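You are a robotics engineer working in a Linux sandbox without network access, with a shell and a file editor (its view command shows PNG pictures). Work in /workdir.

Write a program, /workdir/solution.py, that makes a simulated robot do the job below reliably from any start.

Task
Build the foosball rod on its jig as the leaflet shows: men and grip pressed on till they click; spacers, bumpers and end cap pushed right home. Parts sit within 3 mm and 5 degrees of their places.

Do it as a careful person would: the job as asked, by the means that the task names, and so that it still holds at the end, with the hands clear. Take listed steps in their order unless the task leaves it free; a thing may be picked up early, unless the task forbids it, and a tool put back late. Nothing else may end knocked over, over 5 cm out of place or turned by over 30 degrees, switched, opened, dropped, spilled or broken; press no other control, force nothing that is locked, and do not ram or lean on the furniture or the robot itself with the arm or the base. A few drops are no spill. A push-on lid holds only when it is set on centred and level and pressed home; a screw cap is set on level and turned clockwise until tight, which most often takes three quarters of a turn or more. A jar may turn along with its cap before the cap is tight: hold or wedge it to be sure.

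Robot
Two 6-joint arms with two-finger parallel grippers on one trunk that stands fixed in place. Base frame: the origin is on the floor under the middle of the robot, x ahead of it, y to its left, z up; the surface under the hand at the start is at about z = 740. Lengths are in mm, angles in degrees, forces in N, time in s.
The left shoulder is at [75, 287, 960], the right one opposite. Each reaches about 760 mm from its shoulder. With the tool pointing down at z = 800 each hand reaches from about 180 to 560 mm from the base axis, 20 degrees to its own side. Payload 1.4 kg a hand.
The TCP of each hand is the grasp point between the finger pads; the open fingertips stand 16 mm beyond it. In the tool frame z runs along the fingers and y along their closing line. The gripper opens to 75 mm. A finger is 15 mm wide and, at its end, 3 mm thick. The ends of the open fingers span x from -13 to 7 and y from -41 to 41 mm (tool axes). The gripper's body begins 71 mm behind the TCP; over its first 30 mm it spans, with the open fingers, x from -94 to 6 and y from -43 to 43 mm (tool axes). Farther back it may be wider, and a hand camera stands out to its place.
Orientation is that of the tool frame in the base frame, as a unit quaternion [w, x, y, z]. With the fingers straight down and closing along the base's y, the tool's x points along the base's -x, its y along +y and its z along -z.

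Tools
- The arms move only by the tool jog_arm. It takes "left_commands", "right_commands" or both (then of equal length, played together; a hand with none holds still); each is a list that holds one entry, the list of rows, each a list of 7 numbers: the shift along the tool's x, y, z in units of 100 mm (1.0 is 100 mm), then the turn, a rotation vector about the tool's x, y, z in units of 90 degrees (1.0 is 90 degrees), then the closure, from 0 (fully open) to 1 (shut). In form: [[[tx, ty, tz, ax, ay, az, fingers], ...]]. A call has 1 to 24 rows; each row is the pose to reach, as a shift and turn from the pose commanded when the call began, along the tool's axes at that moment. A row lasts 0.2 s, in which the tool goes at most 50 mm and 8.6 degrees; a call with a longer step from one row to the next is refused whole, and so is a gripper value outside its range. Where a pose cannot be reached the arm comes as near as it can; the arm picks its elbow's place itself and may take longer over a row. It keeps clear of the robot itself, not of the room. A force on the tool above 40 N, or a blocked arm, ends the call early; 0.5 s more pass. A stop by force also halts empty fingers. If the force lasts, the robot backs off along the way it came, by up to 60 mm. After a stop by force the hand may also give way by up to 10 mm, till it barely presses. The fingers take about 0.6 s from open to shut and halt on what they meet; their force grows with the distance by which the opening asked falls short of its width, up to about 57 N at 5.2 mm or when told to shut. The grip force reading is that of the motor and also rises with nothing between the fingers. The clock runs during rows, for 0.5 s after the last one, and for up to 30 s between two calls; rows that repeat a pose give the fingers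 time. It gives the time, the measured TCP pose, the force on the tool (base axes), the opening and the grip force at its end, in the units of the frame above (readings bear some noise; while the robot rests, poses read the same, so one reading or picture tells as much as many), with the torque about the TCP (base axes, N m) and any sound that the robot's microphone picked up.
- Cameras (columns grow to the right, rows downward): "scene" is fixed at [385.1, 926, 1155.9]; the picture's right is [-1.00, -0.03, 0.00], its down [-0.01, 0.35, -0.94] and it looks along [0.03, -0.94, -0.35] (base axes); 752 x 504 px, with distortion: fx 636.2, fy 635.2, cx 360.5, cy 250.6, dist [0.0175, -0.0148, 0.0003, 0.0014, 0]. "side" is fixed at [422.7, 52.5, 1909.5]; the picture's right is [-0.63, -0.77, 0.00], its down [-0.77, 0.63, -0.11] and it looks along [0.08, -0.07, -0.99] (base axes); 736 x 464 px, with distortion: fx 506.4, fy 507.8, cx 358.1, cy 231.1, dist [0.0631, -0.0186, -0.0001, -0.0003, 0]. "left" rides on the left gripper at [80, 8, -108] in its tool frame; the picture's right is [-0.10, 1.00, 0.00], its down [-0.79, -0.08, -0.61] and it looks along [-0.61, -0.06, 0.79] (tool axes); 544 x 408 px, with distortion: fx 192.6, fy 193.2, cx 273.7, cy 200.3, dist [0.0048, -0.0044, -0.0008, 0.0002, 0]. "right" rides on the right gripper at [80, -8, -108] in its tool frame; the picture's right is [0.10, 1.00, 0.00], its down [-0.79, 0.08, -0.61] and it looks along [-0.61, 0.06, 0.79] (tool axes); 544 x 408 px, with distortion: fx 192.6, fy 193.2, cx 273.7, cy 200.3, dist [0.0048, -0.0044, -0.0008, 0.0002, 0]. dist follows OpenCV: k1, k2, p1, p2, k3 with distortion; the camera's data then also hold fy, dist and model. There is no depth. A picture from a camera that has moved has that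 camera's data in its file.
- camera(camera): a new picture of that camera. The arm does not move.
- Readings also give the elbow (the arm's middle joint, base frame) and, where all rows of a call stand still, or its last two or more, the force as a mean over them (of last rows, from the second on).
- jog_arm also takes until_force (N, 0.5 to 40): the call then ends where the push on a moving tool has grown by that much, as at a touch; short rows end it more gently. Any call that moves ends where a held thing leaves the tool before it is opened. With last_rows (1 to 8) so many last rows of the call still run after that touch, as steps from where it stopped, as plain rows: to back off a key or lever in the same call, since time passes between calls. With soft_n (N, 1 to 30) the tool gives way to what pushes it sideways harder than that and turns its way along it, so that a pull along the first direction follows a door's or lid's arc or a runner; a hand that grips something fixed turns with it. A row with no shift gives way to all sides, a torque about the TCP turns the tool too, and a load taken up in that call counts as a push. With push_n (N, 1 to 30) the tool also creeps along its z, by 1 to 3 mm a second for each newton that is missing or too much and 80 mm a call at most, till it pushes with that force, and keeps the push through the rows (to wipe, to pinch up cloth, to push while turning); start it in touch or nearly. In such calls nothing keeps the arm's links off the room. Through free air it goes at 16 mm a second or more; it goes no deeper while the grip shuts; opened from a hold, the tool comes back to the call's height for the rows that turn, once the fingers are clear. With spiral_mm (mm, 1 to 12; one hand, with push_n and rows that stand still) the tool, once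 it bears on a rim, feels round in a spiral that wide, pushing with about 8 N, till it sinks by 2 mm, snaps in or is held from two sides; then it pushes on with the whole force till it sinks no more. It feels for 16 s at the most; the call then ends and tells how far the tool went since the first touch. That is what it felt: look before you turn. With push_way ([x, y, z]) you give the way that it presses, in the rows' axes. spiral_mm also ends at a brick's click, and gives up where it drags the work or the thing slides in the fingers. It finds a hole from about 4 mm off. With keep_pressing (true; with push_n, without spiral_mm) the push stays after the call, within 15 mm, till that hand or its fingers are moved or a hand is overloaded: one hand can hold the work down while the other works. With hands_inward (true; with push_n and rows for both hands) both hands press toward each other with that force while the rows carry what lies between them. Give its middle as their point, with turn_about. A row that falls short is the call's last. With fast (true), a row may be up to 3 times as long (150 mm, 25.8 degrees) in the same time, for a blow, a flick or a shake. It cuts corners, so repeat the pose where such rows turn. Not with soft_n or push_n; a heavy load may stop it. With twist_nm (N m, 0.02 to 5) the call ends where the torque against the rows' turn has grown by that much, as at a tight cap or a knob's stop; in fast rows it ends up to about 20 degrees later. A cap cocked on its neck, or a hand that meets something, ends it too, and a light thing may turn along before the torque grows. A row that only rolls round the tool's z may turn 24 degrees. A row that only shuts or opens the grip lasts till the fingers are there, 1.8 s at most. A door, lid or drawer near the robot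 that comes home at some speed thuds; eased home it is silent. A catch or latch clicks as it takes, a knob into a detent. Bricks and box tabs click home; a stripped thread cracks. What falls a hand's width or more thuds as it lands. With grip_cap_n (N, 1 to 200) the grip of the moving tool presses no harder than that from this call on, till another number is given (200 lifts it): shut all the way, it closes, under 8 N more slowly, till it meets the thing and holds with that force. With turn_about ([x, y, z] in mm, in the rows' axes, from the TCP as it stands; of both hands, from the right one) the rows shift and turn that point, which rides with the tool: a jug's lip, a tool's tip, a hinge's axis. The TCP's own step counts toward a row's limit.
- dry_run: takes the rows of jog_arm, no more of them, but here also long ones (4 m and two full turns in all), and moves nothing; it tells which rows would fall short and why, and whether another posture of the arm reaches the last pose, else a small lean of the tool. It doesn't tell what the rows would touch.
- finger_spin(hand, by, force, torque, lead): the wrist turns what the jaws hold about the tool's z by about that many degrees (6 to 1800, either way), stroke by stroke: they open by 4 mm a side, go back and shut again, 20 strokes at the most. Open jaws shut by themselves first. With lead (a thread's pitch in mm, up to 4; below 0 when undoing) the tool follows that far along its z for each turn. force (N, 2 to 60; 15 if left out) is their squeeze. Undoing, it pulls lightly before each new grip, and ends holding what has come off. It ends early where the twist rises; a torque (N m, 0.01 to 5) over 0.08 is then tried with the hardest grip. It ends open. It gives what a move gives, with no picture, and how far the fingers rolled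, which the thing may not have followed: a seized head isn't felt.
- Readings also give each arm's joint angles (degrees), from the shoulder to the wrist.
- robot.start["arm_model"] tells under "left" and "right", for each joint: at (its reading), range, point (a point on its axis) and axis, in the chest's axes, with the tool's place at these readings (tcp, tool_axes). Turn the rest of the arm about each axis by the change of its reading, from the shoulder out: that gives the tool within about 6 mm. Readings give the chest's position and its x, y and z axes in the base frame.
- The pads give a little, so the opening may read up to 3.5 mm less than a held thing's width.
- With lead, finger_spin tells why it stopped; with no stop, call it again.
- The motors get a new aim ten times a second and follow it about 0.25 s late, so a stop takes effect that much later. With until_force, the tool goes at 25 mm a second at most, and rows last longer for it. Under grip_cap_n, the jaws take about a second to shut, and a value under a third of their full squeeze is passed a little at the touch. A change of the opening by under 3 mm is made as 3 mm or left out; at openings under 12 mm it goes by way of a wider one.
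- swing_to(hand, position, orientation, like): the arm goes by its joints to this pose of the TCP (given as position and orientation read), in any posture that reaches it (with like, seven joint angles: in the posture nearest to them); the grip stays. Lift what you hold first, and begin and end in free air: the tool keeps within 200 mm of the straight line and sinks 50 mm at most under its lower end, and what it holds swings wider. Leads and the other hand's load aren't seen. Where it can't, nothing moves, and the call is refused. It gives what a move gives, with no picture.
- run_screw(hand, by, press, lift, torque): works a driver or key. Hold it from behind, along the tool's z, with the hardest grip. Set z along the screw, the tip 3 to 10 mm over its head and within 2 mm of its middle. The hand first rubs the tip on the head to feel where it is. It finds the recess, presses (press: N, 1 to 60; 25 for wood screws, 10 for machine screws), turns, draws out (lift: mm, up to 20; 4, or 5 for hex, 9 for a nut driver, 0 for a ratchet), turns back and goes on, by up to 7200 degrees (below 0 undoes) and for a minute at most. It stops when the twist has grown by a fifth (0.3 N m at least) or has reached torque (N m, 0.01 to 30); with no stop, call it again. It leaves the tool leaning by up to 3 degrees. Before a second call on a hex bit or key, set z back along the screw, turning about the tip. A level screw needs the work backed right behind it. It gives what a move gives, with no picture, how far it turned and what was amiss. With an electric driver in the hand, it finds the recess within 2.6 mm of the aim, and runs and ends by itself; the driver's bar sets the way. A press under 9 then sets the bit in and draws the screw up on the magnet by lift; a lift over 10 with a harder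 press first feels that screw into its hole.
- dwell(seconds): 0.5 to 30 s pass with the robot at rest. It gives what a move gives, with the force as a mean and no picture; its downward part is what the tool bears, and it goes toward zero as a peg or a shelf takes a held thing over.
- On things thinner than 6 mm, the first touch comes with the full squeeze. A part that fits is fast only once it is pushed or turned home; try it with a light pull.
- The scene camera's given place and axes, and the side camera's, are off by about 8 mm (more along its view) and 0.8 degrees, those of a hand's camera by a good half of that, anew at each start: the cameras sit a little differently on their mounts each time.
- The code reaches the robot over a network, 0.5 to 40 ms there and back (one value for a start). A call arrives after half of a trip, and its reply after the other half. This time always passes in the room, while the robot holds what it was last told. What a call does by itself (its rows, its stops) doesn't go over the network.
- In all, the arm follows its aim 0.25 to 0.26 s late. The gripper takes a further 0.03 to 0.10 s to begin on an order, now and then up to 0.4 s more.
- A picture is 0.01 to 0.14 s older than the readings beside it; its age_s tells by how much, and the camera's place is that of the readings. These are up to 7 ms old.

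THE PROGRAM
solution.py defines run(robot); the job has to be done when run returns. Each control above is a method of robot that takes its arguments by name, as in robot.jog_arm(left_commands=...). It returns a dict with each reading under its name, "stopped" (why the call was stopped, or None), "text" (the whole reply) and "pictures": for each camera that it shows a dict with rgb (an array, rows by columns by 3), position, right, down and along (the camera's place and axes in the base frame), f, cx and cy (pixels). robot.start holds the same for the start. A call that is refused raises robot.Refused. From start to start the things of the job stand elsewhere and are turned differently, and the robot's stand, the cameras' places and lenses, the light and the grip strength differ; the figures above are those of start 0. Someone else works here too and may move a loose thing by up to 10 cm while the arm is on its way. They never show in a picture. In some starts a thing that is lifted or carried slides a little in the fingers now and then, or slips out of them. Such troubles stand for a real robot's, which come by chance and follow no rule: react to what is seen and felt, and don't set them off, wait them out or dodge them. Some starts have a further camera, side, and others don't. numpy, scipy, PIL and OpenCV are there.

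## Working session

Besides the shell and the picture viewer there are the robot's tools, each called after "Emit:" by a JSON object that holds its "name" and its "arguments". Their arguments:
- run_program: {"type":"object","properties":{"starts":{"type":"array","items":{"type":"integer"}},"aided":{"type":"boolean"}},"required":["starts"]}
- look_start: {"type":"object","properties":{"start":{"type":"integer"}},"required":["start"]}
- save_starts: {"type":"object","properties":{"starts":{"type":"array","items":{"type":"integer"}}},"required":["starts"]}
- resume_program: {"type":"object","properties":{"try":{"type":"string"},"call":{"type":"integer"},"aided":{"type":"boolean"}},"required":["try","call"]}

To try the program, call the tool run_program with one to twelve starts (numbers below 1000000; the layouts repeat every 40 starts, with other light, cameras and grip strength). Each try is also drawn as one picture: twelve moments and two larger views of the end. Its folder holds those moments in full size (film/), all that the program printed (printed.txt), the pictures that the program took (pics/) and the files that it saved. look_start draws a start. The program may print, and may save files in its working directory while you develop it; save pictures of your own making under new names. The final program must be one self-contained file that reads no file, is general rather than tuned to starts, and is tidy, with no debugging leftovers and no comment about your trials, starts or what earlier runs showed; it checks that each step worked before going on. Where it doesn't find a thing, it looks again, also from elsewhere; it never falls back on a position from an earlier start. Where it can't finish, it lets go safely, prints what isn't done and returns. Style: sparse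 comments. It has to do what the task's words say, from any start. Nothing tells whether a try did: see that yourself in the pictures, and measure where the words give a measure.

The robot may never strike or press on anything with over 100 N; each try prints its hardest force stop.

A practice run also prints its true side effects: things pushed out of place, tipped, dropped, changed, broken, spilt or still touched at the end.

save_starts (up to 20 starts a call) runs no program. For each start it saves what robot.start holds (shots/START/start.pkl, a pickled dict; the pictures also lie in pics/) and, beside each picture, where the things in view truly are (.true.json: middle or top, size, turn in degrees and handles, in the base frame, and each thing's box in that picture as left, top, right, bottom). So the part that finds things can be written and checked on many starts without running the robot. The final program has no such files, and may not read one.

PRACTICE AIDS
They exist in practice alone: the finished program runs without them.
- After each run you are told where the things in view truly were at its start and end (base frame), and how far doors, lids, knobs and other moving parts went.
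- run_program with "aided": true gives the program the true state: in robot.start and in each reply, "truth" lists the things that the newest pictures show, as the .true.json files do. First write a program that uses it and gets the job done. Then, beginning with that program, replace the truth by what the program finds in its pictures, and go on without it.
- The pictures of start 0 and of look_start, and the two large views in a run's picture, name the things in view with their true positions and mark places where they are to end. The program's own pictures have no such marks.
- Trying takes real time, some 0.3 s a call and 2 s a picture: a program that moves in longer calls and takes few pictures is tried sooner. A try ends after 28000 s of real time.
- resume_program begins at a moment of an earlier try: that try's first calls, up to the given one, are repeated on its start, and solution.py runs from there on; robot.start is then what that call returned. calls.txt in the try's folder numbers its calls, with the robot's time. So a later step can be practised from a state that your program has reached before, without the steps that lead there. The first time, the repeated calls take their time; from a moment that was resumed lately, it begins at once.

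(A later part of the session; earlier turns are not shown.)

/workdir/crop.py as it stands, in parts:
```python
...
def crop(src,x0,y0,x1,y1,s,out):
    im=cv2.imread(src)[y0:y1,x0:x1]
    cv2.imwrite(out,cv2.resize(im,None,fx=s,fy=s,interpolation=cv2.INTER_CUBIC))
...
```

```bash
cd /workdir; python3 - <<'E'
import cv2,numpy as np
ims=[]
for s in range(1,13):
    im=cv2.imread(f'shots/{s}/pics/000_scene.png')
    im=cv2.resize(im,(564,378),interpolation=cv2.INTER_AREA)
    cv2.putText(im,str(s),(5,25),0,0.8,(0,0,255),2)
    ims.append(im)
cv2.imwrite('v/a.png',np.vstack([np.hstack(ims[i:i+3]) for i in range(0,12,3)]))
E
python3 - <<'E'
import pickle,numpy as np
np.set_printoptions(precision=2,suppress=True)
for s in range(40):
    st=pickle.load(open(f'/workdir/shots/{s}/start.pkl','rb'))
    p=st['pictures']
    print(s,p['scene']['position'],p['scene']['along'],p['scene']['f'],p['scene']['rgb'].shape[:2],'|',p['side']['position'],p['side']['f'],p['side']['rgb'].shape[:2],'|',p['left']['f'],p['right']['f'],p['left']['rgb'].shape[:2])
E
```

```text
0 [ 385.1  926.  1155.9] [ 0.03 -0.94 -0.35] 636.2 (504, 752) | [ 422.7   52.5 1909.5] 506.4 (464, 736) | 192.6 192.6 (408, 544)
1 [ 228.4 1077.4 1073.2] [ 0.23 -0.94 -0.24] 685.5 (504, 752) | [ 506.9  281.6 2247.4] 546.2 (464, 736) | 192.6 192.6 (408, 544)
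2 [ 353.5  899.2 1099. ] [ 0.17 -0.94 -0.29] 656.1 (504, 752) | [  19.8  -14.2 2203.3] 615.7 (464, 736) | 192.6 192.6 (408, 544)
3 [ -33.  1238.2 1126.9] [ 0.44 -0.87 -0.22] 693.1 (504, 752) | [ 177.6 -244.7 1859.6] 554.9 (464, 736) | 192.6 192.6 (408, 544)
4 [   -7.5 -1355.6  1411.7] [ 0.28  0.85 -0.45] 693.1 (504, 752) | [  12.1 -265.9 2243.3] 615.7 (464, 736) | 192.6 192.6 (408, 544)
5 [ 107.9 -922.2 1148.1] [ 0.41  0.85 -0.32] 692.7 (504, 752) | [ 644.6  -93.4 1909.6] 489.4 (464, 736) | 192.6 192.6 (408, 544)
6 [ 569.2  985.  1236.5] [-0.03 -0.89 -0.46] 559.5 (504, 752) | [ 157.9  101.1 2244. ] 615.7 (464, 736) | 192.6 192.6 (408, 544)
7 [ -45.1 1143.3 1391.3] [ 0.45 -0.8  -0.4 ] 693.1 (504, 752) | [ 533.2 -121.5 1920.4] 370.8 (464, 736) | 192.6 192.6 (408, 544)
8 [ 288.  -777.  1271.9] [ 0.12  0.86 -0.49] 550.9 (504, 752) | [ 558.    87.3 1899.3] 450.5 (464, 736) | 192.6 192.6 (408, 544)
9 [ 124.7 -954.1 1180. ] [ 0.46  0.81 -0.36] 658.6 (504, 752) | [ 259.5  -45.4 1906.1] 474.9 (464, 736) | 192.6 192.6 (408, 544)
10 [ 350.  -851.1 1181.9] [ 0.17  0.91 -0.38] 620.0 (504, 752) | [ 130.  -105.4 2176.8] 615.7 (464, 736) | 192.6 192.6 (408, 544)
11 [ 260.4 -917.3 1129.5] [ 0.16  0.94 -0.31] 676.9 (504, 752) | [ 590.6 -191.8 1862.8] 458.4 (464, 736) | 192.6 192.6 (408, 544)
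12 [  79.2  794.  1230.4] [ 0.44 -0.8  -0.41] 661.4 (504, 752) | [ 585.6  -65.8 1891.8] 474.6 (464, 736) | 192.6 192.6 (408, 544)
13 [ -20.6 -867.2 1113.7] [ 0.6   0.76 -0.26] 693.1 (504, 752) | [ 595.8  -47.1 1923.6] 514.0 (464, 736) | 192.6 192.6 (408, 544)
14 [ 190.4 1036.8 1184.9] [ 0.29 -0.88 -0.37] 650.6 (504, 752) | [ 646.    31.9 1873.3] 536.8 (464, 736) | 192.6 192.6 (408, 544)
15 [ 349.9  957.3 1122.6] [ 0.17 -0.93 -0.31] 647.9 (504, 752) | [ 682.5  248.1 1860.9] 437.0 (464, 736) | 192.6 192.6 (408, 544)
16 [-167.6 1079.  1368.4] [ 0.5  -0.77 -0.4 ] 693.1 (504, 752) | [ 600.   -18.8 1889.3] 545.5 (464, 736) | 192.6 192.6 (408, 544)
17 [ 165.7 1317.7 1198.9] [ 0.27 -0.93 -0.26] 693.1 (504, 752) | [ 251.3  -20.8 1953. ] 480.4 (464, 736) | 192.6 192.6 (408, 544)
18 [ 258.2 -969.5 1178.8] [ 0.32  0.87 -0.37] 647.5 (504, 752) | [ 292.7 -196.9 1897.5] 493.9 (464, 736) | 192.6 192.6 (408, 544)
19 [  45.  -852.2 1125.4] [ 0.56  0.78 -0.29] 677.5 (504, 752) | [ 304.2 -402.2 2207.2] 475.0 (464, 736) | 192.6 192.6 (408, 544)
20 [ 255.7  991.8 1164.9] [ 0.27 -0.89 -0.36] 632.0 (504, 752) | [  -5.7  300.  2164.9] 615.7 (464, 736) | 192.6 192.6 (408, 544)
21 [-111.4 1147.  1161. ] [ 0.47 -0.86 -0.22] 693.1 (504, 752) | [ 518.5  -84.9 1903.7] 503.7 (464, 736) | 192.6 192.6 (408, 544)
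22 [  29.6 1022.3 1141.8] [ 0.49 -0.81 -0.33] 638.2 (504, 752) | [ 291.7   87.  1908.7] 561.6 (464, 736) | 192.6 192.6 (408, 544)
23 [ 215.8  978.4 1193.8] [ 0.18 -0.89 -0.41] 581.6 (504, 752) | [ 610.7  179.9 1873.1] 496.6 (464, 736) | 192.6 192.6 (408, 544)
24 [ 162.4 1075.  1101.5] [ 0.25 -0.92 -0.29] 648.7 (504, 752) | [ 694.9  475.3 2219.8] 595.1 (464, 736) | 192.6 192.6 (408, 544)
25 [ 104.6 -862.2 1225.7] [ 0.33  0.84 -0.43] 626.2 (504, 752) | [ 769.    18.9 1816.8] 557.4 (464, 736) | 192.6 192.6 (408, 544)
26 [ 138.2 -884.6 1080. ] [ 0.27  0.93 -0.24] 693.1 (504, 752) | [ 653.1   -6.1 1861.3] 558.4 (464, 736) | 192.6 192.6 (408, 544)
27 [-459.  1355.  1624.7] [ 0.53 -0.72 -0.44] 693.1 (504, 752) | [ 777.9  338.4 2178. ] 605.2 (464, 736) | 192.6 192.6 (408, 544)
28 [ 270.6  909.4 1168.6] [ 0.14 -0.92 -0.37] 604.8 (504, 752) | [ 748.4 -155.4 1849.4] 576.1 (464, 736) | 192.6 192.6 (408, 544)
29 [-197.  1200.5 1304.1] [ 0.54 -0.77 -0.33] 693.1 (504, 752) | [ 285.8  180.7 1892.2] 591.0 (464, 736) | 192.6 192.6 (408, 544)
30 [-100.7 1350.1 1143.4] [ 0.41 -0.88 -0.23] 693.1 (504, 752) | [ 605.8  104.4 2270.9] 615.7 (464, 736) | 192.6 192.6 (408, 544)
31 [ 168.6 -983.6 1166.3] [ 0.3   0.89 -0.34] 674.8 (504, 752) | [ 771.1 -154.5 1877.5] 496.3 (464, 736) | 192.6 192.6 (408, 544)
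32 [  231.7 -1070.1  1115.4] [ 0.4   0.87 -0.29] 693.1 (504, 752) | [ 233.  -104.3 1927.2] 531.4 (464, 736) | 192.6 192.6 (408, 544)
33 [ 365.9  903.  1144. ] [ 0.33 -0.89 -0.31] 693.1 (504, 752) | [ 162.8  -55.7 1850.2] 508.6 (464, 736) | 192.6 192.6 (408, 544)
34 [ 299.6  938.5 1070.6] [ 0.16 -0.96 -0.23] 693.1 (504, 752) | [-101.6 -230.1 2149.8] 615.7 (464, 736) | 192.6 192.6 (408, 544)
35 [  83.7  930.7 1264.9] [ 0.43 -0.79 -0.44] 641.9 (504, 752) | [ 583.9 -112.8 1973.7] 535.9 (464, 736) | 192.6 192.6 (408, 544)
36 [  197.1 -1001.2  1107.6] [ 0.34  0.9  -0.28] 693.1 (504, 752) | [ -65.5   -4.9 2163.2] 615.7 (464, 736) | 192.6 192.6 (408, 544)
37 [ -30.8  955.2 1123. ] [ 0.56 -0.78 -0.29] 693.1 (504, 752) | [ 166.5  102.6 1910.3] 524.8 (464, 736) | 192.6 192.6 (408, 544)
38 [ 388.1 -929.8 1285.2] [ 0.03  0.87 -0.5 ] 600.1 (504, 752) | [ 613.8  268.9 1846.3] 381.3 (464, 736) | 192.6 192.6 (408, 544)
39 [  64.1  950.5 1186.6] [ 0.45 -0.82 -0.35] 693.1 (504, 752) | [ 726.6  -66.8 1844. ] 534.9 (464, 736) | 192.6 192.6 (408, 544)
```

View /workdir/v/a.png

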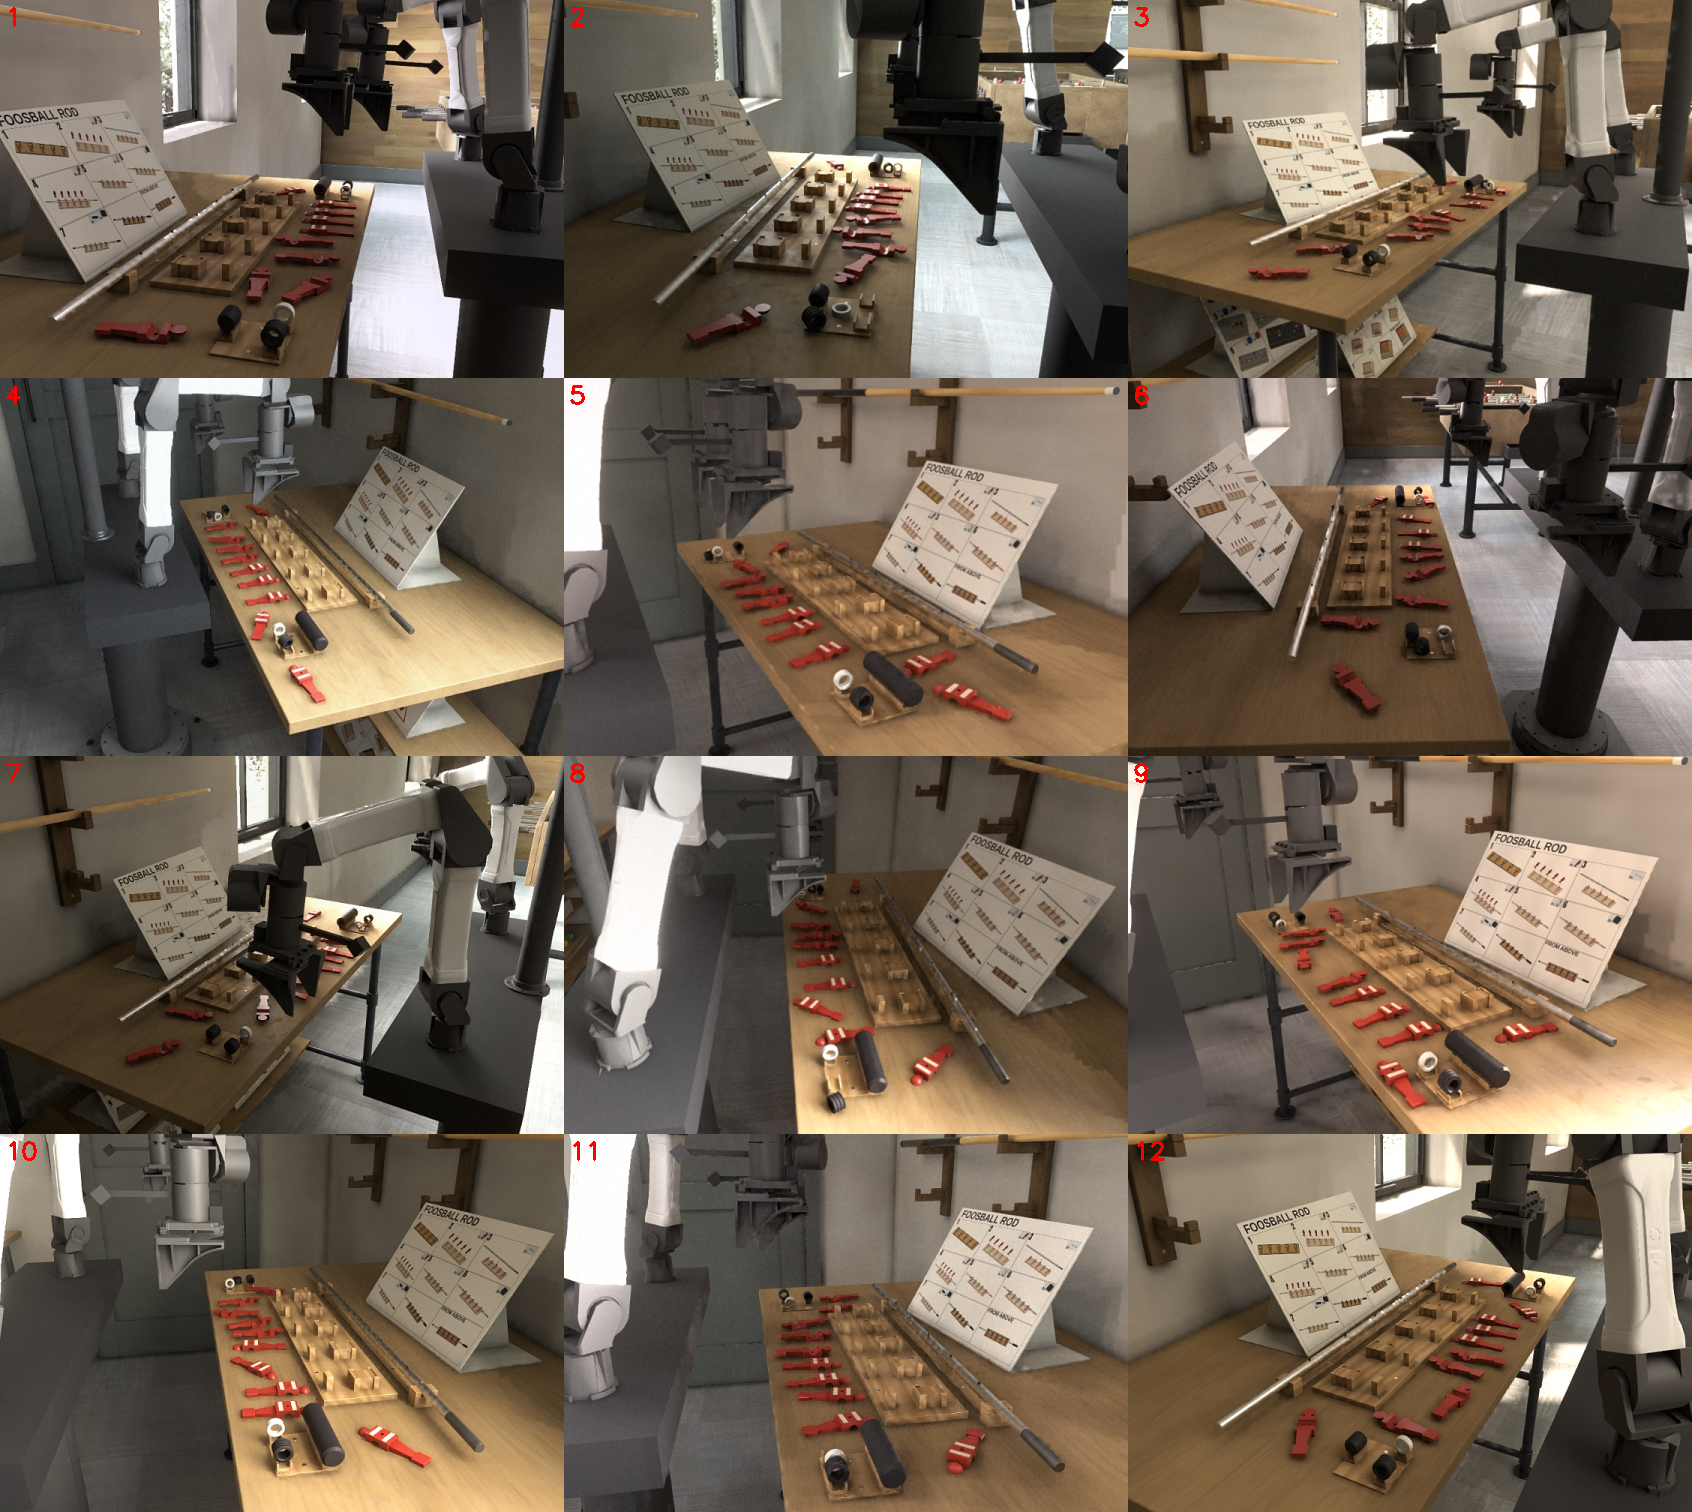

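Emit:
{"name": "look_start", "arguments": {"start": 28}}

```text
time: 0.0
left_position: [264.0, 71.5, 1003.4]
left_orientation: [0.001, 0.001, 1.0, 0.002]
left_ft_force: [0.4, 0.9, 0.4]
left_torque: [0.04, 0.0, -0.01]
left_gripper_width: 75.1
left_gripper_force: 0.0
left_joint angles: [42.8, 14.6, 0.0, 82.7, 82.7, 90.3, 42.7]
left_elbow: [124.1, 241.1, 1215.1]
right_position: [317.3, -233.5, 996.6]
right_orientation: [-0.003, 0.001, 1.0, 0.002]
right_ft_force: [0.4, 0.9, 0.6]
right_torque: [-0.01, 0.01, -0.01]
right_gripper_width: 75.1
right_gripper_force: 0.0
right_joint angles: [12.4, 8.3, 0.0, 91.9, 80.1, 89.8, 12.4]
right_elbow: [117.0, -287.9, 1221.0]
chest position: [-0.1, 0.1, 959.9]
chest axes: [[1.0, -0.0004, 0.0], [0.0004, 1.0, 0.0], [0.0, 0.0, 1.0]]
pictures: runs/003_start28/pics/000_scene.png, runs/003_start28/pics/000_right.png, runs/003_start28/pics/000_left.png, runs/003_start28/pics/000_side.png
```

View /workdir/runs/003_start28/pics/000_side.png

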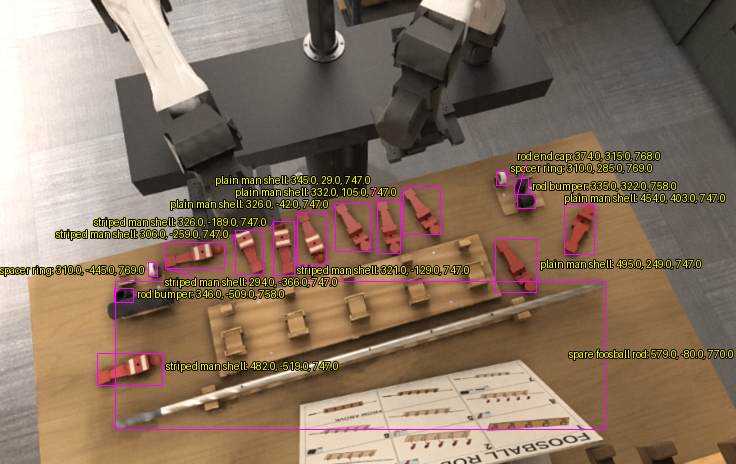

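```bash
cd /workdir; python3 - <<'E'
import pickle,numpy as np
from scipy.spatial.transform import Rotation as Ro
np.set_printoptions(precision=2,suppress=True)
for s in [0,5]:
  st=pickle.load(open(f'/workdir/shots/{s}/start.pkl','rb'))
  for h in ['left','right']:
    m=st['arm_model'][h]
    def fk(q):
        R=np.eye(3);t=np.zeros(3);pts=[];ax=[]
        for i in range(7):
            a=np.array(m['axis'][i]);p=np.array(m['point'][i])
            pts.append(R@p+t);ax.append(R@a)
            if np.linalg.norm(a)<.5: continue
            Ri=Ro.from_rotvec(a/np.linalg.norm(a)*np.radians(q[i]-m['at'][i])).as_matrix()
            t=t+R@(p-Ri@p);R=R@Ri
        return R@np.array(m['tcp'])+t,R@np.array(m['tool_axes']).T,pts,ax
    p,R,pts,ax=fk([0,0,0,90,0,90,0])
    print(h,p,'\n',R)
    for a,b in zip(pts,ax): print(a,b)
E
```

```text
left [565.35 300.   279.93] 
 [[-0. -0.  1.]
 [ 0.  1.  0.]
 [-1.  0. -0.]]
[ 60.  300.  -40.9] [ 0.  0. -1.]
[ 79.95 299.98   0.  ] [-0.  1.  0.]
[ 79.95 299.98   0.  ] [0. 0. 0.]
[ 79.99 299.92 264.  ] [-0.  1. -0.]
[325.02 299.97 324.01] [-0.  1. -0.]
[399.01 300.04 363.43] [-0.  0.  1.]
[434.33 300.08 323.98] [-1. -0.  0.]
right [ 565.28 -300.05  279.98] 
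 [[ 0.  0.  1.]
 [ 0.  1. -0.]
 [-1.  0.  0.]]
[  60.  -300.   -40.9] [0. 0. 1.]
[  79.96 -299.95   -0.  ] [0. 1. 0.]
[  79.96 -299.95   -0.  ] [0. 0. 0.]
[  79.98 -299.98  264.02] [0. 1. 0.]
[ 325.01 -299.97  323.99] [0. 1. 0.]
[ 398.92 -300.01  363.52] [ 0. -0. -1.]
[ 434.31 -300.    323.98] [ 1. -0.  0.]
left [565.28 300.01 279.96] 
 [[ 0.  0.  1.]
 [-0.  1. -0.]
 [-1. -0.  0.]]
[ 60.  300.  -40.9] [ 0.  0. -1.]
[ 80.03 300.     0.  ] [-0.  1.  0.]
[ 80.03 300.     0.  ] [0. 0. 0.]
[ 79.97 300.   264.04] [-0.  1.  0.]
[324.98 299.96 323.99] [-0.  1.  0.]
[398.94 300.02 363.49] [-0.  0.  1.]
[434.28 300.07 323.99] [-1.  0. -0.]
right [ 565.3  -299.98  280.03] 
 [[-0.  0.  1.]
 [ 0.  1. -0.]
 [-1.  0. -0.]]
[  60.  -300.   -40.9] [0. 0. 1.]
[  80.04 -299.99    0.  ] [0. 1. 0.]
[  80.04 -299.99    0.  ] [0. 0. 0.]
[  79.97 -300.01  264.03] [0. 1. 0.]
[ 324.98 -300.02  324.  ] [0. 1. 0.]
[ 398.95 -299.99  363.5 ] [-0.  0. -1.]
[ 434.28 -300.04  323.99] [ 1. -0. -0.]
```

```bash
mkdir -p /workdir/dev && cd /workdir/dev && cat > kin.py <<'E'
import numpy as np
from scipy.spatial.transform import Rotation as Ro

def rx(a):
    c,s=np.cos(np.radians(a)),np.sin(np.radians(a)); return np.array([[1,0,0],[0,c,-s],[0,s,c]])
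def ry(a):
    c,s=np.cos(np.radians(a)),np.sin(np.radians(a)); return np.array([[c,0,s],[0,1,0],[-s,0,c]])
def rz(a):
    c,s=np.cos(np.radians(a)),np.sin(np.radians(a)); return np.array([[c,-s,0],[s,c,0],[0,0,1]])
def T(R=None,p=(0,0,0)):
    M=np.eye(4)
    if R is not None: M[:3,:3]=R
    M[:3,3]=p
    return M
def inv(M):
    return T(M[:3,:3].T,-M[:3,:3].T@M[:3,3])
def q2R(q): return Ro.from_quat([q[1],q[2],q[3],q[0]]).as_matrix()
def R2q(R):
    q=Ro.from_matrix(R).as_quat(); return [float(q[3]),float(q[0]),float(q[1]),float(q[2])]
def rv(R): return np.degrees(Ro.from_matrix(R).as_rotvec())
def Rv(v): return Ro.from_rotvec(np.radians(v)).as_matrix()
DOWN=np.diag([-1.,1,-1])
def tool(yaw=0,lean=0,side=0): return rz(yaw)@ry(-lean)@rx(side)@DOWN
def pose(r,h): return T(q2R(r[h+'_orientation']),r[h+'_position'])
E
cat > ex1.py <<'E'
import pickle,os,sys
def run(robot):
    print(os.getcwd(), os.listdir('.'), [a for a in dir(robot) if not a.startswith('_')])
    log=[]
    def go(h,p,R):
        try:
            r=robot.swing_to(hand=h,position=[float(x) for x in p],orientation=R2q(R))
        except robot.Refused as e:
            print('refused',p,e); return
        P=pose(r,h); print(h,p,'err',np.round(P[:3,3]-p,1),np.round(rv(P[:3,:3]@R.T),1),r['time'],r[h+'_ft_force'])
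        c=robot.camera(camera=h); log.append(c)
        return r
    r=robot.jog_arm(right_commands=[[[0,0,0,0,0,0,0]]]); print(r['text']); print(list(r), list(r['pictures']))
    go('left',[400,300,950],tool(0,30))
    for p,l in [([640,-60,930],75),([680,-80,930],85),([700,-170,930],85),([690,-80,880],80),([690,-170,880],80),([670,-10,930],85),([670,-10,880],80)]:
        go('right',p,tool(15,l))
    go('right',[520,-200,900],tool(10,40))
    print(log[-1]['text'],list(log[-1]))
    print(robot.dry_run(right_commands=[[[0,0,3,0,0,0,0]]]))
    pickle.dump(log,open('log.pkl','wb'))
E
cat kin.py ex1.py > ../solution.py
```

```text
(no output)
```

Emit:
{"name": "run_program", "arguments": {"starts": [28], "aided": true}}

```text
start 28: the program ran to its end; ended at 10 s after 20 calls; force stops 0; side effects: none; picture: runs/004_start28/film.png
truly, at the start (base frame, mm): plain man shell middle [495.0, 249.0, 747.0], turned -77.0 degrees; plain man shell middle [454.0, 403.0, 747.0], turned 45.0 degrees; plain man shell middle [332.0, 105.0, 747.0], turned -75.0 degrees; plain man shell middle [345.0, 29.0, 747.0], turned -92.0 degrees; plain man shell middle [326.0, -42.0, 747.0], turned -75.0 degrees; spare foosball rod middle [579.0, -80.0, 770.0], turned 0.0 degrees; spacer ring middle [310.0, 285.0, 769.0], turned 180.0 degrees; rod bumper middle [335.0, 322.0, 758.0], turned -36.0 degrees; rod end cap middle [374.0, 315.0, 768.0], turned -180.0 degrees; spacer ring middle [310.0, -445.0, 769.0], turned 0.0 degrees; rod bumper middle [346.0, -509.0, 758.0], turned -157.0 degrees; striped man shell middle [321.0, -129.0, 747.0], turned -83.0 degrees; striped man shell middle [326.0, -189.0, 747.0], turned 87.0 degrees; striped man shell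 middle [306.0, -259.0, 747.0], turned 99.0 degrees; striped man shell middle [482.0, -519.0, 747.0], turned 3.0 degrees; striped man shell middle [294.0, -366.0, 747.0], turned -1.0 degrees
truly, at the end (base frame, mm): plain man shell middle [495.0, 249.0, 747.0], turned -77.0 degrees; plain man shell middle [454.0, 403.0, 747.0], turned 45.0 degrees; plain man shell middle [332.0, 105.0, 747.0], turned -75.0 degrees; plain man shell middle [345.0, 29.0, 747.0], turned -92.0 degrees; plain man shell middle [326.0, -42.0, 747.0], turned -75.0 degrees; spare foosball rod middle [579.0, -80.0, 770.0], turned 0.0 degrees; spacer ring middle [310.0, 285.0, 769.0], turned 180.0 degrees; rod bumper middle [335.0, 322.0, 758.0], turned -36.0 degrees; rod end cap middle [374.0, 315.0, 768.0], turned -180.0 degrees; spacer ring middle [310.0, -445.0, 769.0], turned 0.0 degrees; rod bumper middle [346.0, -509.0, 758.0], turned -157.0 degrees; striped man shell middle [321.0, -129.0, 747.0], turned -83.0 degrees; striped man shell middle [326.0, -189.0, 747.0], turned 87.0 degrees; striped man shell middle [306.0, -259.0, 747.0], turned 99.0 degrees; striped man shell middle [482.0, -519.0, 747.0], turned 3.0 degrees; striped man shell middle [294.0, -366.0, 747.0], turned -1.0 degrees
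d 0.0 degrees; no clear posture reaches the last pose from here; it does with the tool turned by [5.0, -30.0, 0.0] degrees about the base axes)', 'truth': [{'name': 'plain man shell', 'centre': [495.0, 249.0, 747.0], 'size': [30.0, 116.0, 14.0], 'yaw': -77.0, 'tilt': 0, 'foot_top_z': [740.0, 754.0]}, {'name': 'plain man shell', 'centre': [454.0, 403.0, 747.0], 'size': [30.0, 116.0, 14.0], 'yaw': 45.0, 'tilt': 0, 'foot_top_z': [740.0, 754.0]}, {'name': 'plain man shell', 'centre': [332.0, 105.0, 747.0], 'size': [30.0, 116.0, 14.0], 'yaw': -75.0, 'tilt': 0, 'foot_top_z': [740.0, 754.0]}, {'name': 'plain man shell', 'centre': [345.0, 29.0, 747.0], 'size': [30.0, 116.0, 14.0], 'yaw': -92.0, 'tilt': 0, 'foot_top_z': [740.0, 754.0]}, {'name': 'plain man shell', 'centre': [326.0, -42.0, 747.0], 'size': [30.0, 116.0, 14.0], 'yaw': -75.0, 'tilt': 0, 'foot_top_z': [740.0, 754.0]}, {'name': 'spare foosball rod', 'centre': [579.0, -80.0, 770.0], 'size': [25.0, 16.0, 930.0], 'yaw': 0.0, 'tilt': 90, 'foot_top_z': [757.0, 783.0]}, {'name': 'spacer ring', 'centre': [310.0, 285.0, 769.0], 'size': [27.0, 27.0, 10.0], 'yaw': 180.0, 'tilt': 90, 'foot_top_z': [756.0, 783.0]}, {'name': 'rod bumper', 'centre': [335.0, 322.0, 758.0], 'size': [28.0, 28.0, 20.0], 'yaw': -36.0, 'tilt': 90, 'foot_top_z': [740.0, 776.0]}, {'name': 'rod end cap', 'centre': [374.0, 315.0, 768.0], 'size': [25.0, 25.0, 26.0], 'yaw': -180.0, 'tilt': 90, 'foot_top_z': [756.0, 781.0]}, {'name': 'spacer ring', 'centre': [310.0, -445.0, 769.0], 'size': [27.0, 27.0, 10.0], 'yaw': 0.0, 'tilt': 90, 'foot_top_z': [756.0, 783.0]}, {'name': 'rod bumper', 'centre': [346.0, -509.0, 758.0], 'size': [28.0, 28.0, 20.0], 'yaw': -157.0, 'tilt': 160, 'foot_top_z': [742.0, 774.0]}, {'name': 'striped man shell', 'centre': [321.0, -129.0, 747.0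], 'size': [30.0, 116.0, 14.0], 'yaw': -83.0, 'tilt': 0, 'foot_top_z': [740.0, 754.0]}, {'name': 'striped man shell', 'centre': [326.0, -189.0, 747.0], 'size': [30.0, 116.0, 14.0], 'yaw': 87.0, 'tilt': 0, 'foot_top_z': [740.0, 754.0]}, {'name': 'striped man shell', 'centre': [306.0, -259.0, 747.0], 'size': [30.0, 116.0, 14.0], 'yaw': 99.0, 'tilt': 0, 'foot_top_z': [740.0, 754.0]}, {'name': 'striped man shell', 'centre': [482.0, -519.0, 747.0], 'size': [30.0, 116.0, 14.0], 'yaw': 3.0, 'tilt': 0, 'foot_top_z': [740.0, 754.0]}, {'name': 'striped man shell', 'centre': [294.0, -366.0, 747.0], 'size': [30.0, 116.0, 14.0], 'yaw': -1.0, 'tilt': 0, 'foot_top_z': [740.0, 754.0]}], 'pictures': {}}
```

```bash
cd /workdir; ls runs/004_start28 runs/004_start28/pics; cut -c1-700 runs/004_start28/printed.txt; cat runs/004_start28/calls.txt | cut -c1-200 | head -8
```

```text
runs/004_start28:
calls.txt
film
film.png
log.pkl
pics
printed.txt
solution.py

runs/004_start28/pics:
000_left.json
000_left.png
000_right.json
000_right.png
000_scene.json
000_scene.png
000_side.json
000_side.png
003_left.json
003_left.png
005_right.json
005_right.png
007_right.json
007_right.png
010_right.json
010_right.png
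012_right.json
012_right.png
014_right.json
014_right.png
016_right.json
016_right.png
018_right.json
018_right.png
020_right.json
020_right.png
/workdir/runs/004_start28 ['.link', 'solution.py', 'printed.txt', 'pics'] ['Refused', 'start']
time: 0.8
left_position: [264.0, 71.6, 1003.3]
left_orientation: [0.001, 0.001, 1.0, 0.002]
left_ft_force: [-0.8, 0.3, 0.0]
left_mean force: [0.2, 0.15, -0.17]
left_torque: [-0.02, -0.01, 0.0]
left_gripper_width: 75.1
left_gripper_force: 0.1
left_joint angles: [42.8, 14.6, 0.0, 82.7, 82.7, 90.3, 42.7]
left_elbow: [124.1, 241.1, 1215.1]
right_position: [317.4, -233.5, 996.6]
right_orientation: [-0.003, 0.001, 1.0, 0.002]
right_ft_force: [-0.1, -0.6, -0.7]
right_mean force: [0.03, -0.31, -0.14]
right_torque: [0.03, 0.03, -0.02]
right_gripper_width: 75.1
right_gripper_force: 0.1
right_joint angles: [12.3, 8.3, 0.0, 91.9, 80.1, 89.8, 12.4]
right_elbow: [117.0, -287.9, 1221.0]
right joints allow a turn about the tool's z of: [110.0, -140.0]
chest position: [-0.1, 0.1, 959.9]
chest axes: [[1.0, 0.0, 0.0], [0.0, 1.0, 0.0], [0.0, 0.0, 1.0]]
['stopped', 'text', 'time', 'left_position', 'left_orientation', 'left_ft_force', 'left_mean force', 'left_torque', 'left_gripper_width', 'left_gripper_force', 'left_joint angles', 'left_elbow', 'right_position', 'right_orientation', 'right_ft_force', 'right_mean force', 'right_torque', 'right_gripper_width', 'right_gripper_force', 'right_joint angles', 'right_elbow', "right joints allow a turn about the tool's z of", 'chest position', 'chest axes', 'truth', 'pictures'] []
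left [400, 300, 950] err [ 1.7 -0.5  1.2] [ 0.2 -0.   0.1] 2.0 [1.1, -0.3, 0.8]
right [640, -60, 930] err [0.9 0.9 5.2] [ 0.6 -0.3  0.1] 3.3 [-0.2, 0.0, 0.7]
right [680, -80, 930] err [-1.1 -0.8 -0.5] [-0.1  0.1 -0.3] 4.2 [0.6, 0.7, 1.0]
right [700, -170, 930] err [ 1.1 -4.6 -5.7] [-0.1  0.4 -0.5] 5.0 [-0.4, -0.3, 0.3]
right [690, -80, 880] err [-2.   3.8  1.5] [ 0.1 -0.2  0.5] 5.9 [-0.6, -0.2, 0.5]
right [690, -170, 880] err [ 0.6 -5.  -5.9] [-0.   0.5 -0.6] 6.7 [-1.0, -0.6, -0.2]
right [670, -10, 930] err [-4.4  9.9  5.3] [ 0.2 -0.6  1.4] 7.6 [-0.9, 0.0, 0.5]
right [670, -10, 880] err [-0.7 -0.2  0.5] [-0.1 -0.3  0.2] 8.4 [-1.0, -0.4, -0.7]
right [520, -200, 900] err [ 2.9 -0.5  1.5] [ 0.  -0.7  0.1] 9.6 [1.4, 0.9, -0.2]
taken ['stopped', 'text', 'taken', 'truth', 'pictures']
{'stopped': None, 'text': 'right hand would fall short: row 1 (row 1: the arm is stretched; short by 19.0 mm and 0.0 degrees; no clear posture reaches the last pose from here; it does with the tool turned by [5.0, -30.0, 0.0] degrees about the base axes)', 'right hand would fall short': 'row 1 (row 1: the arm is stretched; short by 19.0 mm and 0.0 degrees; no clear posture reaches the last pose from here; it does with the tool turned by [5.0, -30.0, 0.0] degrees about the base axes)', 'truth': [{'name': 'plain man shell', 'centre': [495.0, 249.0, 747.0], 'size': [30.0, 116.0, 14.0], 'yaw': -77.0, 'tilt': 0, 'foot_top_z': [740.0, 754.0]}, {'name': 'plain man shell', 'centre': [454.0, 403.0, 7
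1 0.8 s jog_arm
2 2.0 s swing_to
3 2.0 s camera
4 3.3 s swing_to
5 3.4 s camera
6 4.2 s swing_to
7 4.2 s camera
8 5.0 s swing_to
```

```bash
cd /workdir; python3 - <<'E'
import cv2,numpy as np
ims=[cv2.imread(f'runs/004_start28/pics/{n:03d}_right.png') for n in [5,7,10,12,14,16,18,20]]
ims.append(cv2.imread('runs/004_start28/pics/003_left.png'))
cv2.imwrite('v/a.png',np.vstack([np.hstack(ims[i:i+3]) for i in range(0,9,3)]))
E
```

```text
(no output)
```

View /workdir/v/a.png

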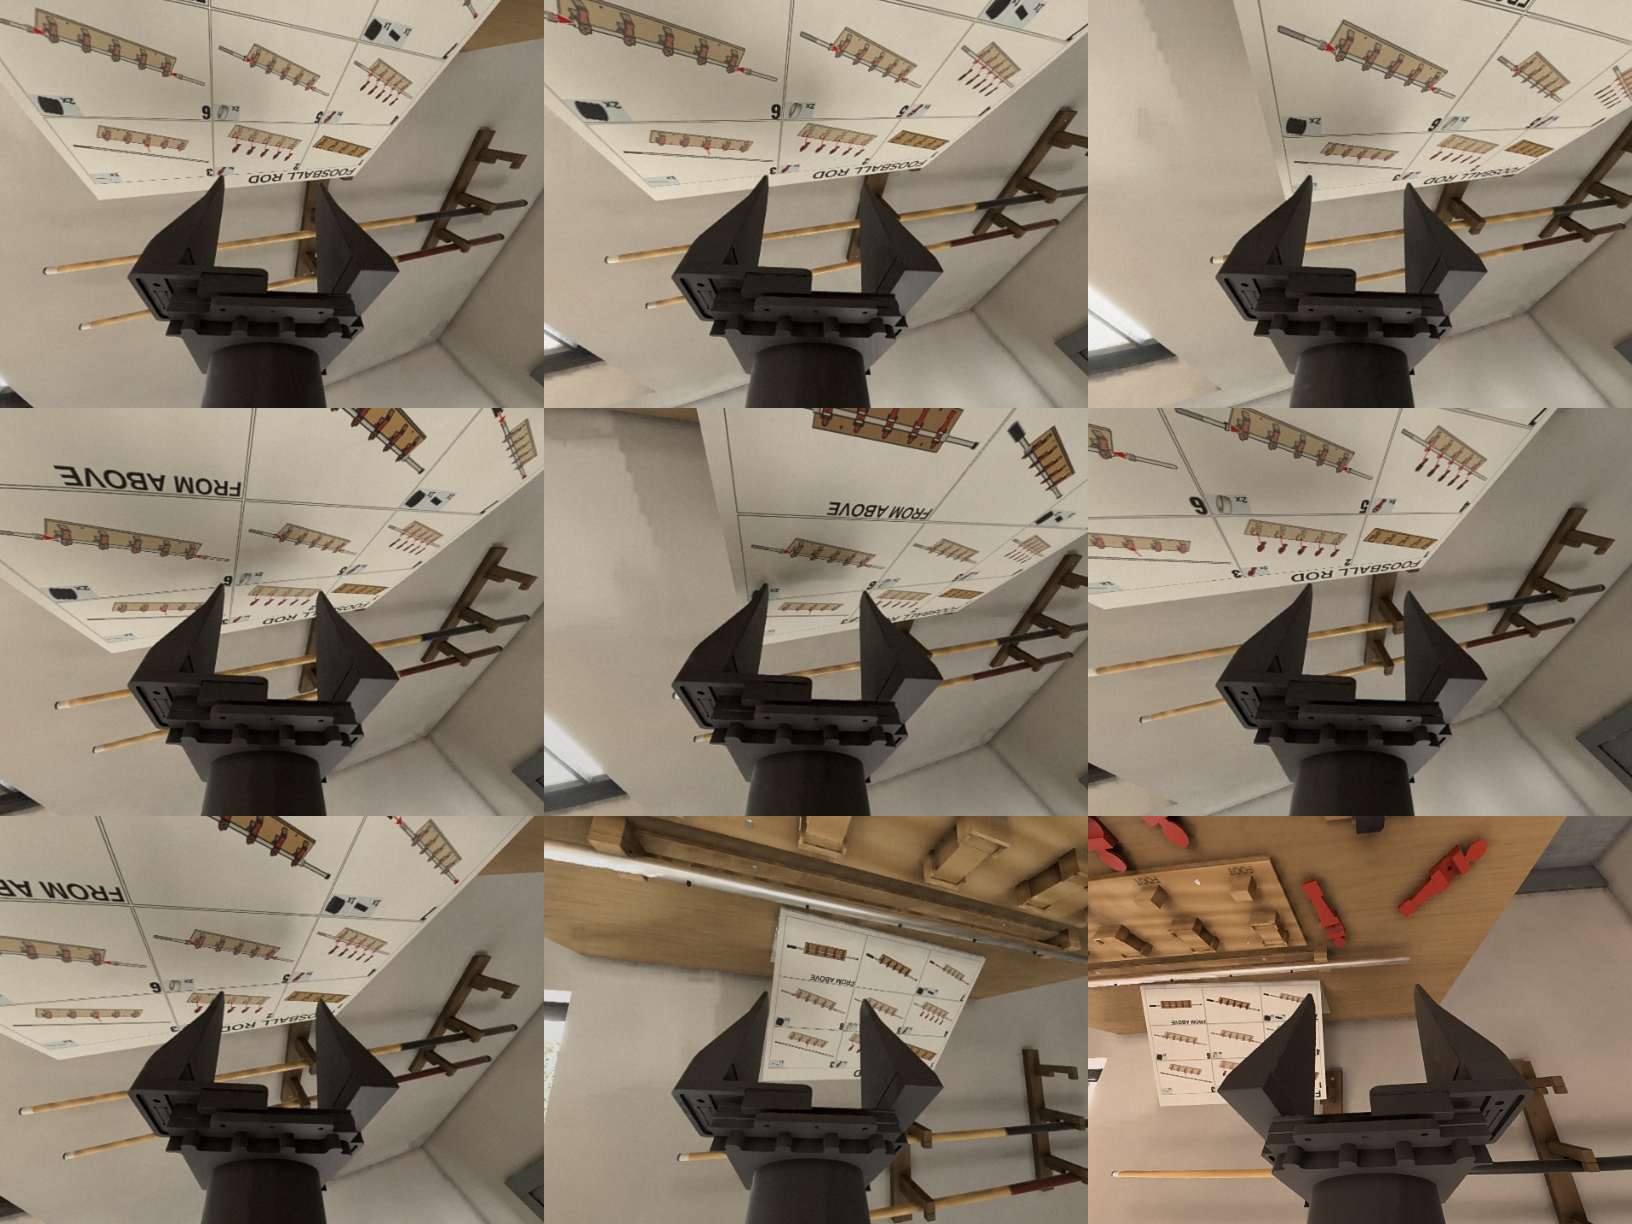

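```bash
cd /workdir/dev && cat > ex2.py <<'E'
import pickle,os,sys
def run(robot):
    log=[]
    def go(h,p,R,pic=True):
        try:
            r=robot.swing_to(hand=h,position=[float(x) for x in p],orientation=R2q(R))
        except robot.Refused as e:
            print('refused',p,e); return
        P=pose(r,h); print(h,p,'err',np.round(P[:3,3]-p,1),np.round(rv(P[:3,:3]@R.T),1),r['time'],r[h+'_ft_force'])
        if pic:
            c=robot.camera(camera=h); log.append((r,c))
        return r
    go('left',[400,400,950],tool(0,30),False)
    go('right',[560,-200,930],tool(0,40),False)
    for p,l in [([690,-190,860],65),([680,-180,830],60),([670,-80,830],60),([690,-80,900],70),([720,-190,920],70),([680,-10,880],70),([650,10,830],60)]:
        go('right',p,tool(15,l))
    go('right',[520,-200,900],tool(10,30),False)
    for p,y,l in [([560,-320,830],0,10),([520,-320,810],0,-5),([520,-250,800],0,0),([580,-250,810],0,20),([500,-320,820],70,0),([500,-320,820],-70,0),([590,-520,810],0,30),([400,-480,850],0,0),([340,-440,810],0,0),([350,-200,800],0,0),([350,-30,800],0,0),([350,-30,800],70,0)]:
        go('right',p,tool(y,l))
    go('right',[400,-400,950],tool(0,30),False)
    for p,y,l in [([400,320,850],0,0),([340,300,810],0,0),([340,300,810],70,0),([500,250,800],0,0),([590,360,810],0,20),([510,160,810],0,0),([350,100,790],0,0)]:
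        go('left',p,tool(y,l))
    pickle.dump(log,open('log.pkl','wb'))
E
cat kin.py ex2.py > ../solution.py
```

```text
(no output)
```

Emit:
{"name": "run_program", "arguments": {"starts": [28]}}

```text
start 28: the program ran to its end; ended at 32 s after 56 calls; force stops 0; side effects: none; picture: runs/005_start28/film.png
truly, at the start (base frame, mm): plain man shell middle [495.0, 249.0, 747.0], turned -77.0 degrees; plain man shell middle [454.0, 403.0, 747.0], turned 45.0 degrees; plain man shell middle [332.0, 105.0, 747.0], turned -75.0 degrees; plain man shell middle [345.0, 29.0, 747.0], turned -92.0 degrees; plain man shell middle [326.0, -42.0, 747.0], turned -75.0 degrees; spare foosball rod middle [579.0, -80.0, 770.0], turned 0.0 degrees; spacer ring middle [310.0, 285.0, 769.0], turned 180.0 degrees; rod bumper middle [335.0, 322.0, 758.0], turned -36.0 degrees; rod end cap middle [374.0, 315.0, 768.0], turned -180.0 degrees; spacer ring middle [310.0, -445.0, 769.0], turned 0.0 degrees; rod bumper middle [346.0, -509.0, 758.0], turned -157.0 degrees; striped man shell middle [321.0, -129.0, 747.0], turned -83.0 degrees; striped man shell middle [326.0, -189.0, 747.0], turned 87.0 degrees; striped man shell middle [306.0, -259.0, 747.0], turned 99.0 degrees; striped man shell middle [482.0, -519.0, 747.0], turned 3.0 degrees; striped man shell middle [294.0, -366.0, 747.0], turned -1.0 degrees
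truly, at the end (base frame, mm): plain man shell middle [495.0, 249.0, 747.0], turned -77.0 degrees; plain man shell middle [454.0, 403.0, 747.0], turned 45.0 degrees; plain man shell middle [332.0, 105.0, 747.0], turned -75.0 degrees; plain man shell middle [345.0, 29.0, 747.0], turned -92.0 degrees; plain man shell middle [326.0, -42.0, 747.0], turned -75.0 degrees; spare foosball rod middle [579.0, -80.0, 770.0], turned 0.0 degrees; spacer ring middle [310.0, 285.0, 769.0], turned 180.0 degrees; rod bumper middle [335.0, 322.0, 758.0], turned -36.0 degrees; rod end cap middle [374.0, 315.0, 768.0], turned -180.0 degrees; spacer ring middle [310.0, -445.0, 769.0], turned 0.0 degrees; rod bumper middle [346.0, -509.0, 758.0], turned -157.0 degrees; striped man shell middle [321.0, -129.0, 747.0], turned -83.0 degrees; striped man shell middle [326.0, -189.0, 747.0], turned 87.0 degrees; striped man shell middle [306.0, -259.0, 747.0], turned 99.0 degrees; striped man shell middle [482.0, -519.0, 747.0], turned 3.0 degrees; striped man shell middle [294.0, -366.0, 747.0], turned -1.0 degrees
left [400, 400, 950] err [ 0.7  0.9 -0.1] [0.  0.2 0. ] 1.5 [-0.9, -0.6, -0.6]
right [560, -200, 930] err [-0.1 -0.2  1.6] [ 0.3 -0.2 -0. ] 2.5 [0.2, -0.2, 0.2]
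right [690, -190, 860] err [-0.1  0.5 -0.2] [ 0.2 -0.  -0.1] 3.5 [-1.4, 0.1, 0.4]
right [680, -180, 830] err [10.2 -3.2 26.4] [ 0.1 -3.8 -0.6] 4.3 [1.1, 0.7, 0.2]
right [670, -80, 830] err [-4.2  6.1 -3. ] [-0.2  0.3  0.9] 5.1 [-1.6, -0.1, -0.1]
right [690, -80, 900] err [-0.5  1.  -1.5] [0.2 0.2 0. ] 5.9 [0.7, 0.0, 0.2]
right [720, -190, 920] err [ 0.9 -9.1 -5.7] [ 0.1  0.5 -1. ] 6.8 [-1.2, -0.7, 1.0]
right [680, -10, 880] err [-7.6 13.3  0.5] [0.2 0.3 1.6] 7.7 [-3.0, -0.6, 0.1]
right [650, 10, 830] err [-0.6 -0.7 -0.4] [0.2 0.1 0.4] 8.5 [-1.9, -0.9, 0.7]
right [520, -200, 900] err [ 3.4 -1.1  3.4] [ 0.1 -0.8 -0.4] 9.6 [-1.7, -1.3, -0.5]
right [560, -320, 830] err [ 1.1 -0.7  3.4] [-0.2 -0.6 -0. ] 10.8 [2.0, -0.1, -0.4]
right [520, -320, 810] err [-2.4  0.2  0.6] [ 0.1  0.3 -0.1] 11.8 [3.1, -0.5, 0.1]
right [520, -250, 800] err [ 6.2 -0.3  3.3] [ 0.  -1.8 -0.1] 12.7 [3.6, -0.5, 1.8]
right [580, -250, 810] err [-1.8  0.1 -4.4] [0.  0.8 0. ] 13.6 [-1.1, 0.3, 1.1]
right [500, -320, 820] err [ 1.2  0.  -1.9] [-0.1 -0.1  0. ] 14.8 [1.8, 0.7, -0.9]
right [500, -320, 820] err [0.3 0.3 1.1] [-0.  -0.3  0.1] 16.3 [-2.2, 0.3, 0.6]
right [590, -520, 810] err [-0.4 -0.5  2. ] [0.  0.1 0. ] 17.6 [0.0, -0.3, -0.5]
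right [400, -480, 850] err [ 0.3  0.3 -1.1] [0.2 0.  0. ] 18.6 [1.1, -0.3, -0.2]
right [340, -440, 810] err [ 1.8 -0.4 -1.1] [ 0.1 -0.3  0.2] 19.6 [0.6, -1.1, 0.7]
right [350, -200, 800] err [1.4 1.8 0. ] [ 0.3 -0.2  0.2] 20.8 [-1.4, 0.0, 0.6]
right [350, -30, 800] err [-2.6  1.6  1.1] [0.3 0.2 0.5] 21.8 [-1.0, -1.2, 0.7]
right [350, -30, 800] err [0.2 0.6 1.2] [ 0.1 -0.2  0. ] 23.0 [0.7, 0.3, 0.5]
right [400, -400, 950] err [ 1.9 -0.8 -0.9] [-0.1 -0.   0.1] 24.4 [0.8, -0.4, 0.0]
left [400, 320, 850] err [-1.6 -0.8 -0.9] [ 0.1  0.1 -0.2] 25.4 [0.3, 0.0, 0.0]
left [340, 300, 810] err [ 1.7 -0.4 -0.6] [ 0.  -0.1 -0.1] 26.4 [0.9, -0.4, 0.5]
left [340, 300, 810] err [-0.2  0.3 -0.3] [ 0.   0.  -0.2] 27.5 [0.8, 0.1, -0.7]
left [500, 250, 800] err [-0.2 -1.1  1.7] [ 0.   0.  -0.1] 29.0 [-2.1, -0.3, 0.0]
left [590, 360, 810] err [-0.2  6.   1.4] [ 0.1 -0.3  0.8] 29.9 [-2.7, 0.5, -0.4]
left [510, 160, 810] err [-1.8 -8.6  0.3] [-0.5 -0.3 -1.1] 30.8 [-3.1, 0.1, 0.7]
left [350, 100, 790] err [-0.8 -1.5 -1.8] [-0.5  0.3 -0.1] 32.2 [0.8, 0.0, 0.0]
```

```bash
cd /workdir; cat > mont.py <<'E'
import cv2,numpy as np,sys,glob
def mont(files,cols,out,s=1.0,crop=None,rot=False):
    ims=[]
    for f in files:
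        im=cv2.imread(f) if isinstance(f,str) else f
        if crop: im=im[crop[1]:crop[3],crop[0]:crop[2]]
        if rot: im=im[::-1,::-1]
        im=cv2.resize(im,None,fx=s,fy=s,interpolation=cv2.INTER_CUBIC if s>1 else cv2.INTER_AREA)
        if isinstance(f,str): cv2.putText(im,f.split('/')[-1][:-4],(3,14),0,0.5,(0,255,255),1)
        ims.append(im)
    h=max(i.shape[0] for i in ims);w=max(i.shape[1] for i in ims)
    ims=[np.pad(i,((0,h-i.shape[0]),(0,w-i.shape[1]),(0,0))) for i in ims]
    while len(ims)%cols: ims.append(np.zeros_like(ims[0]))
    cv2.imwrite(out,np.vstack([np.hstack(ims[i:i+cols]) for i in range(0,len(ims),cols)]))
E
python3 - <<'E'
from mont import *
fs=[f for f in sorted(glob.glob('runs/005_start28/pics/*.png')) if '/000' not in f]
print([f[-13:] for f in fs])
mont(fs[:6],2,'v/a.png',1.5,(0,0,544,260),True)
mont(fs[7:13],2,'v/b.png',1.6,(0,0,544,300))
E
```

```text
['004_right.png', '006_right.png', '009_right.png', '011_right.png', '013_right.png', '015_right.png', '017_right.png', '021_right.png', '023_right.png', '025_right.png', '027_right.png', '029_right.png', '032_right.png', '034_right.png', '036_right.png', '038_right.png', '040_right.png', '043_right.png', '045_right.png', '/048_left.png', '/050_left.png', '/053_left.png', '/055_left.png', '/057_left.png', '/059_left.png', '/061_left.png']
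```

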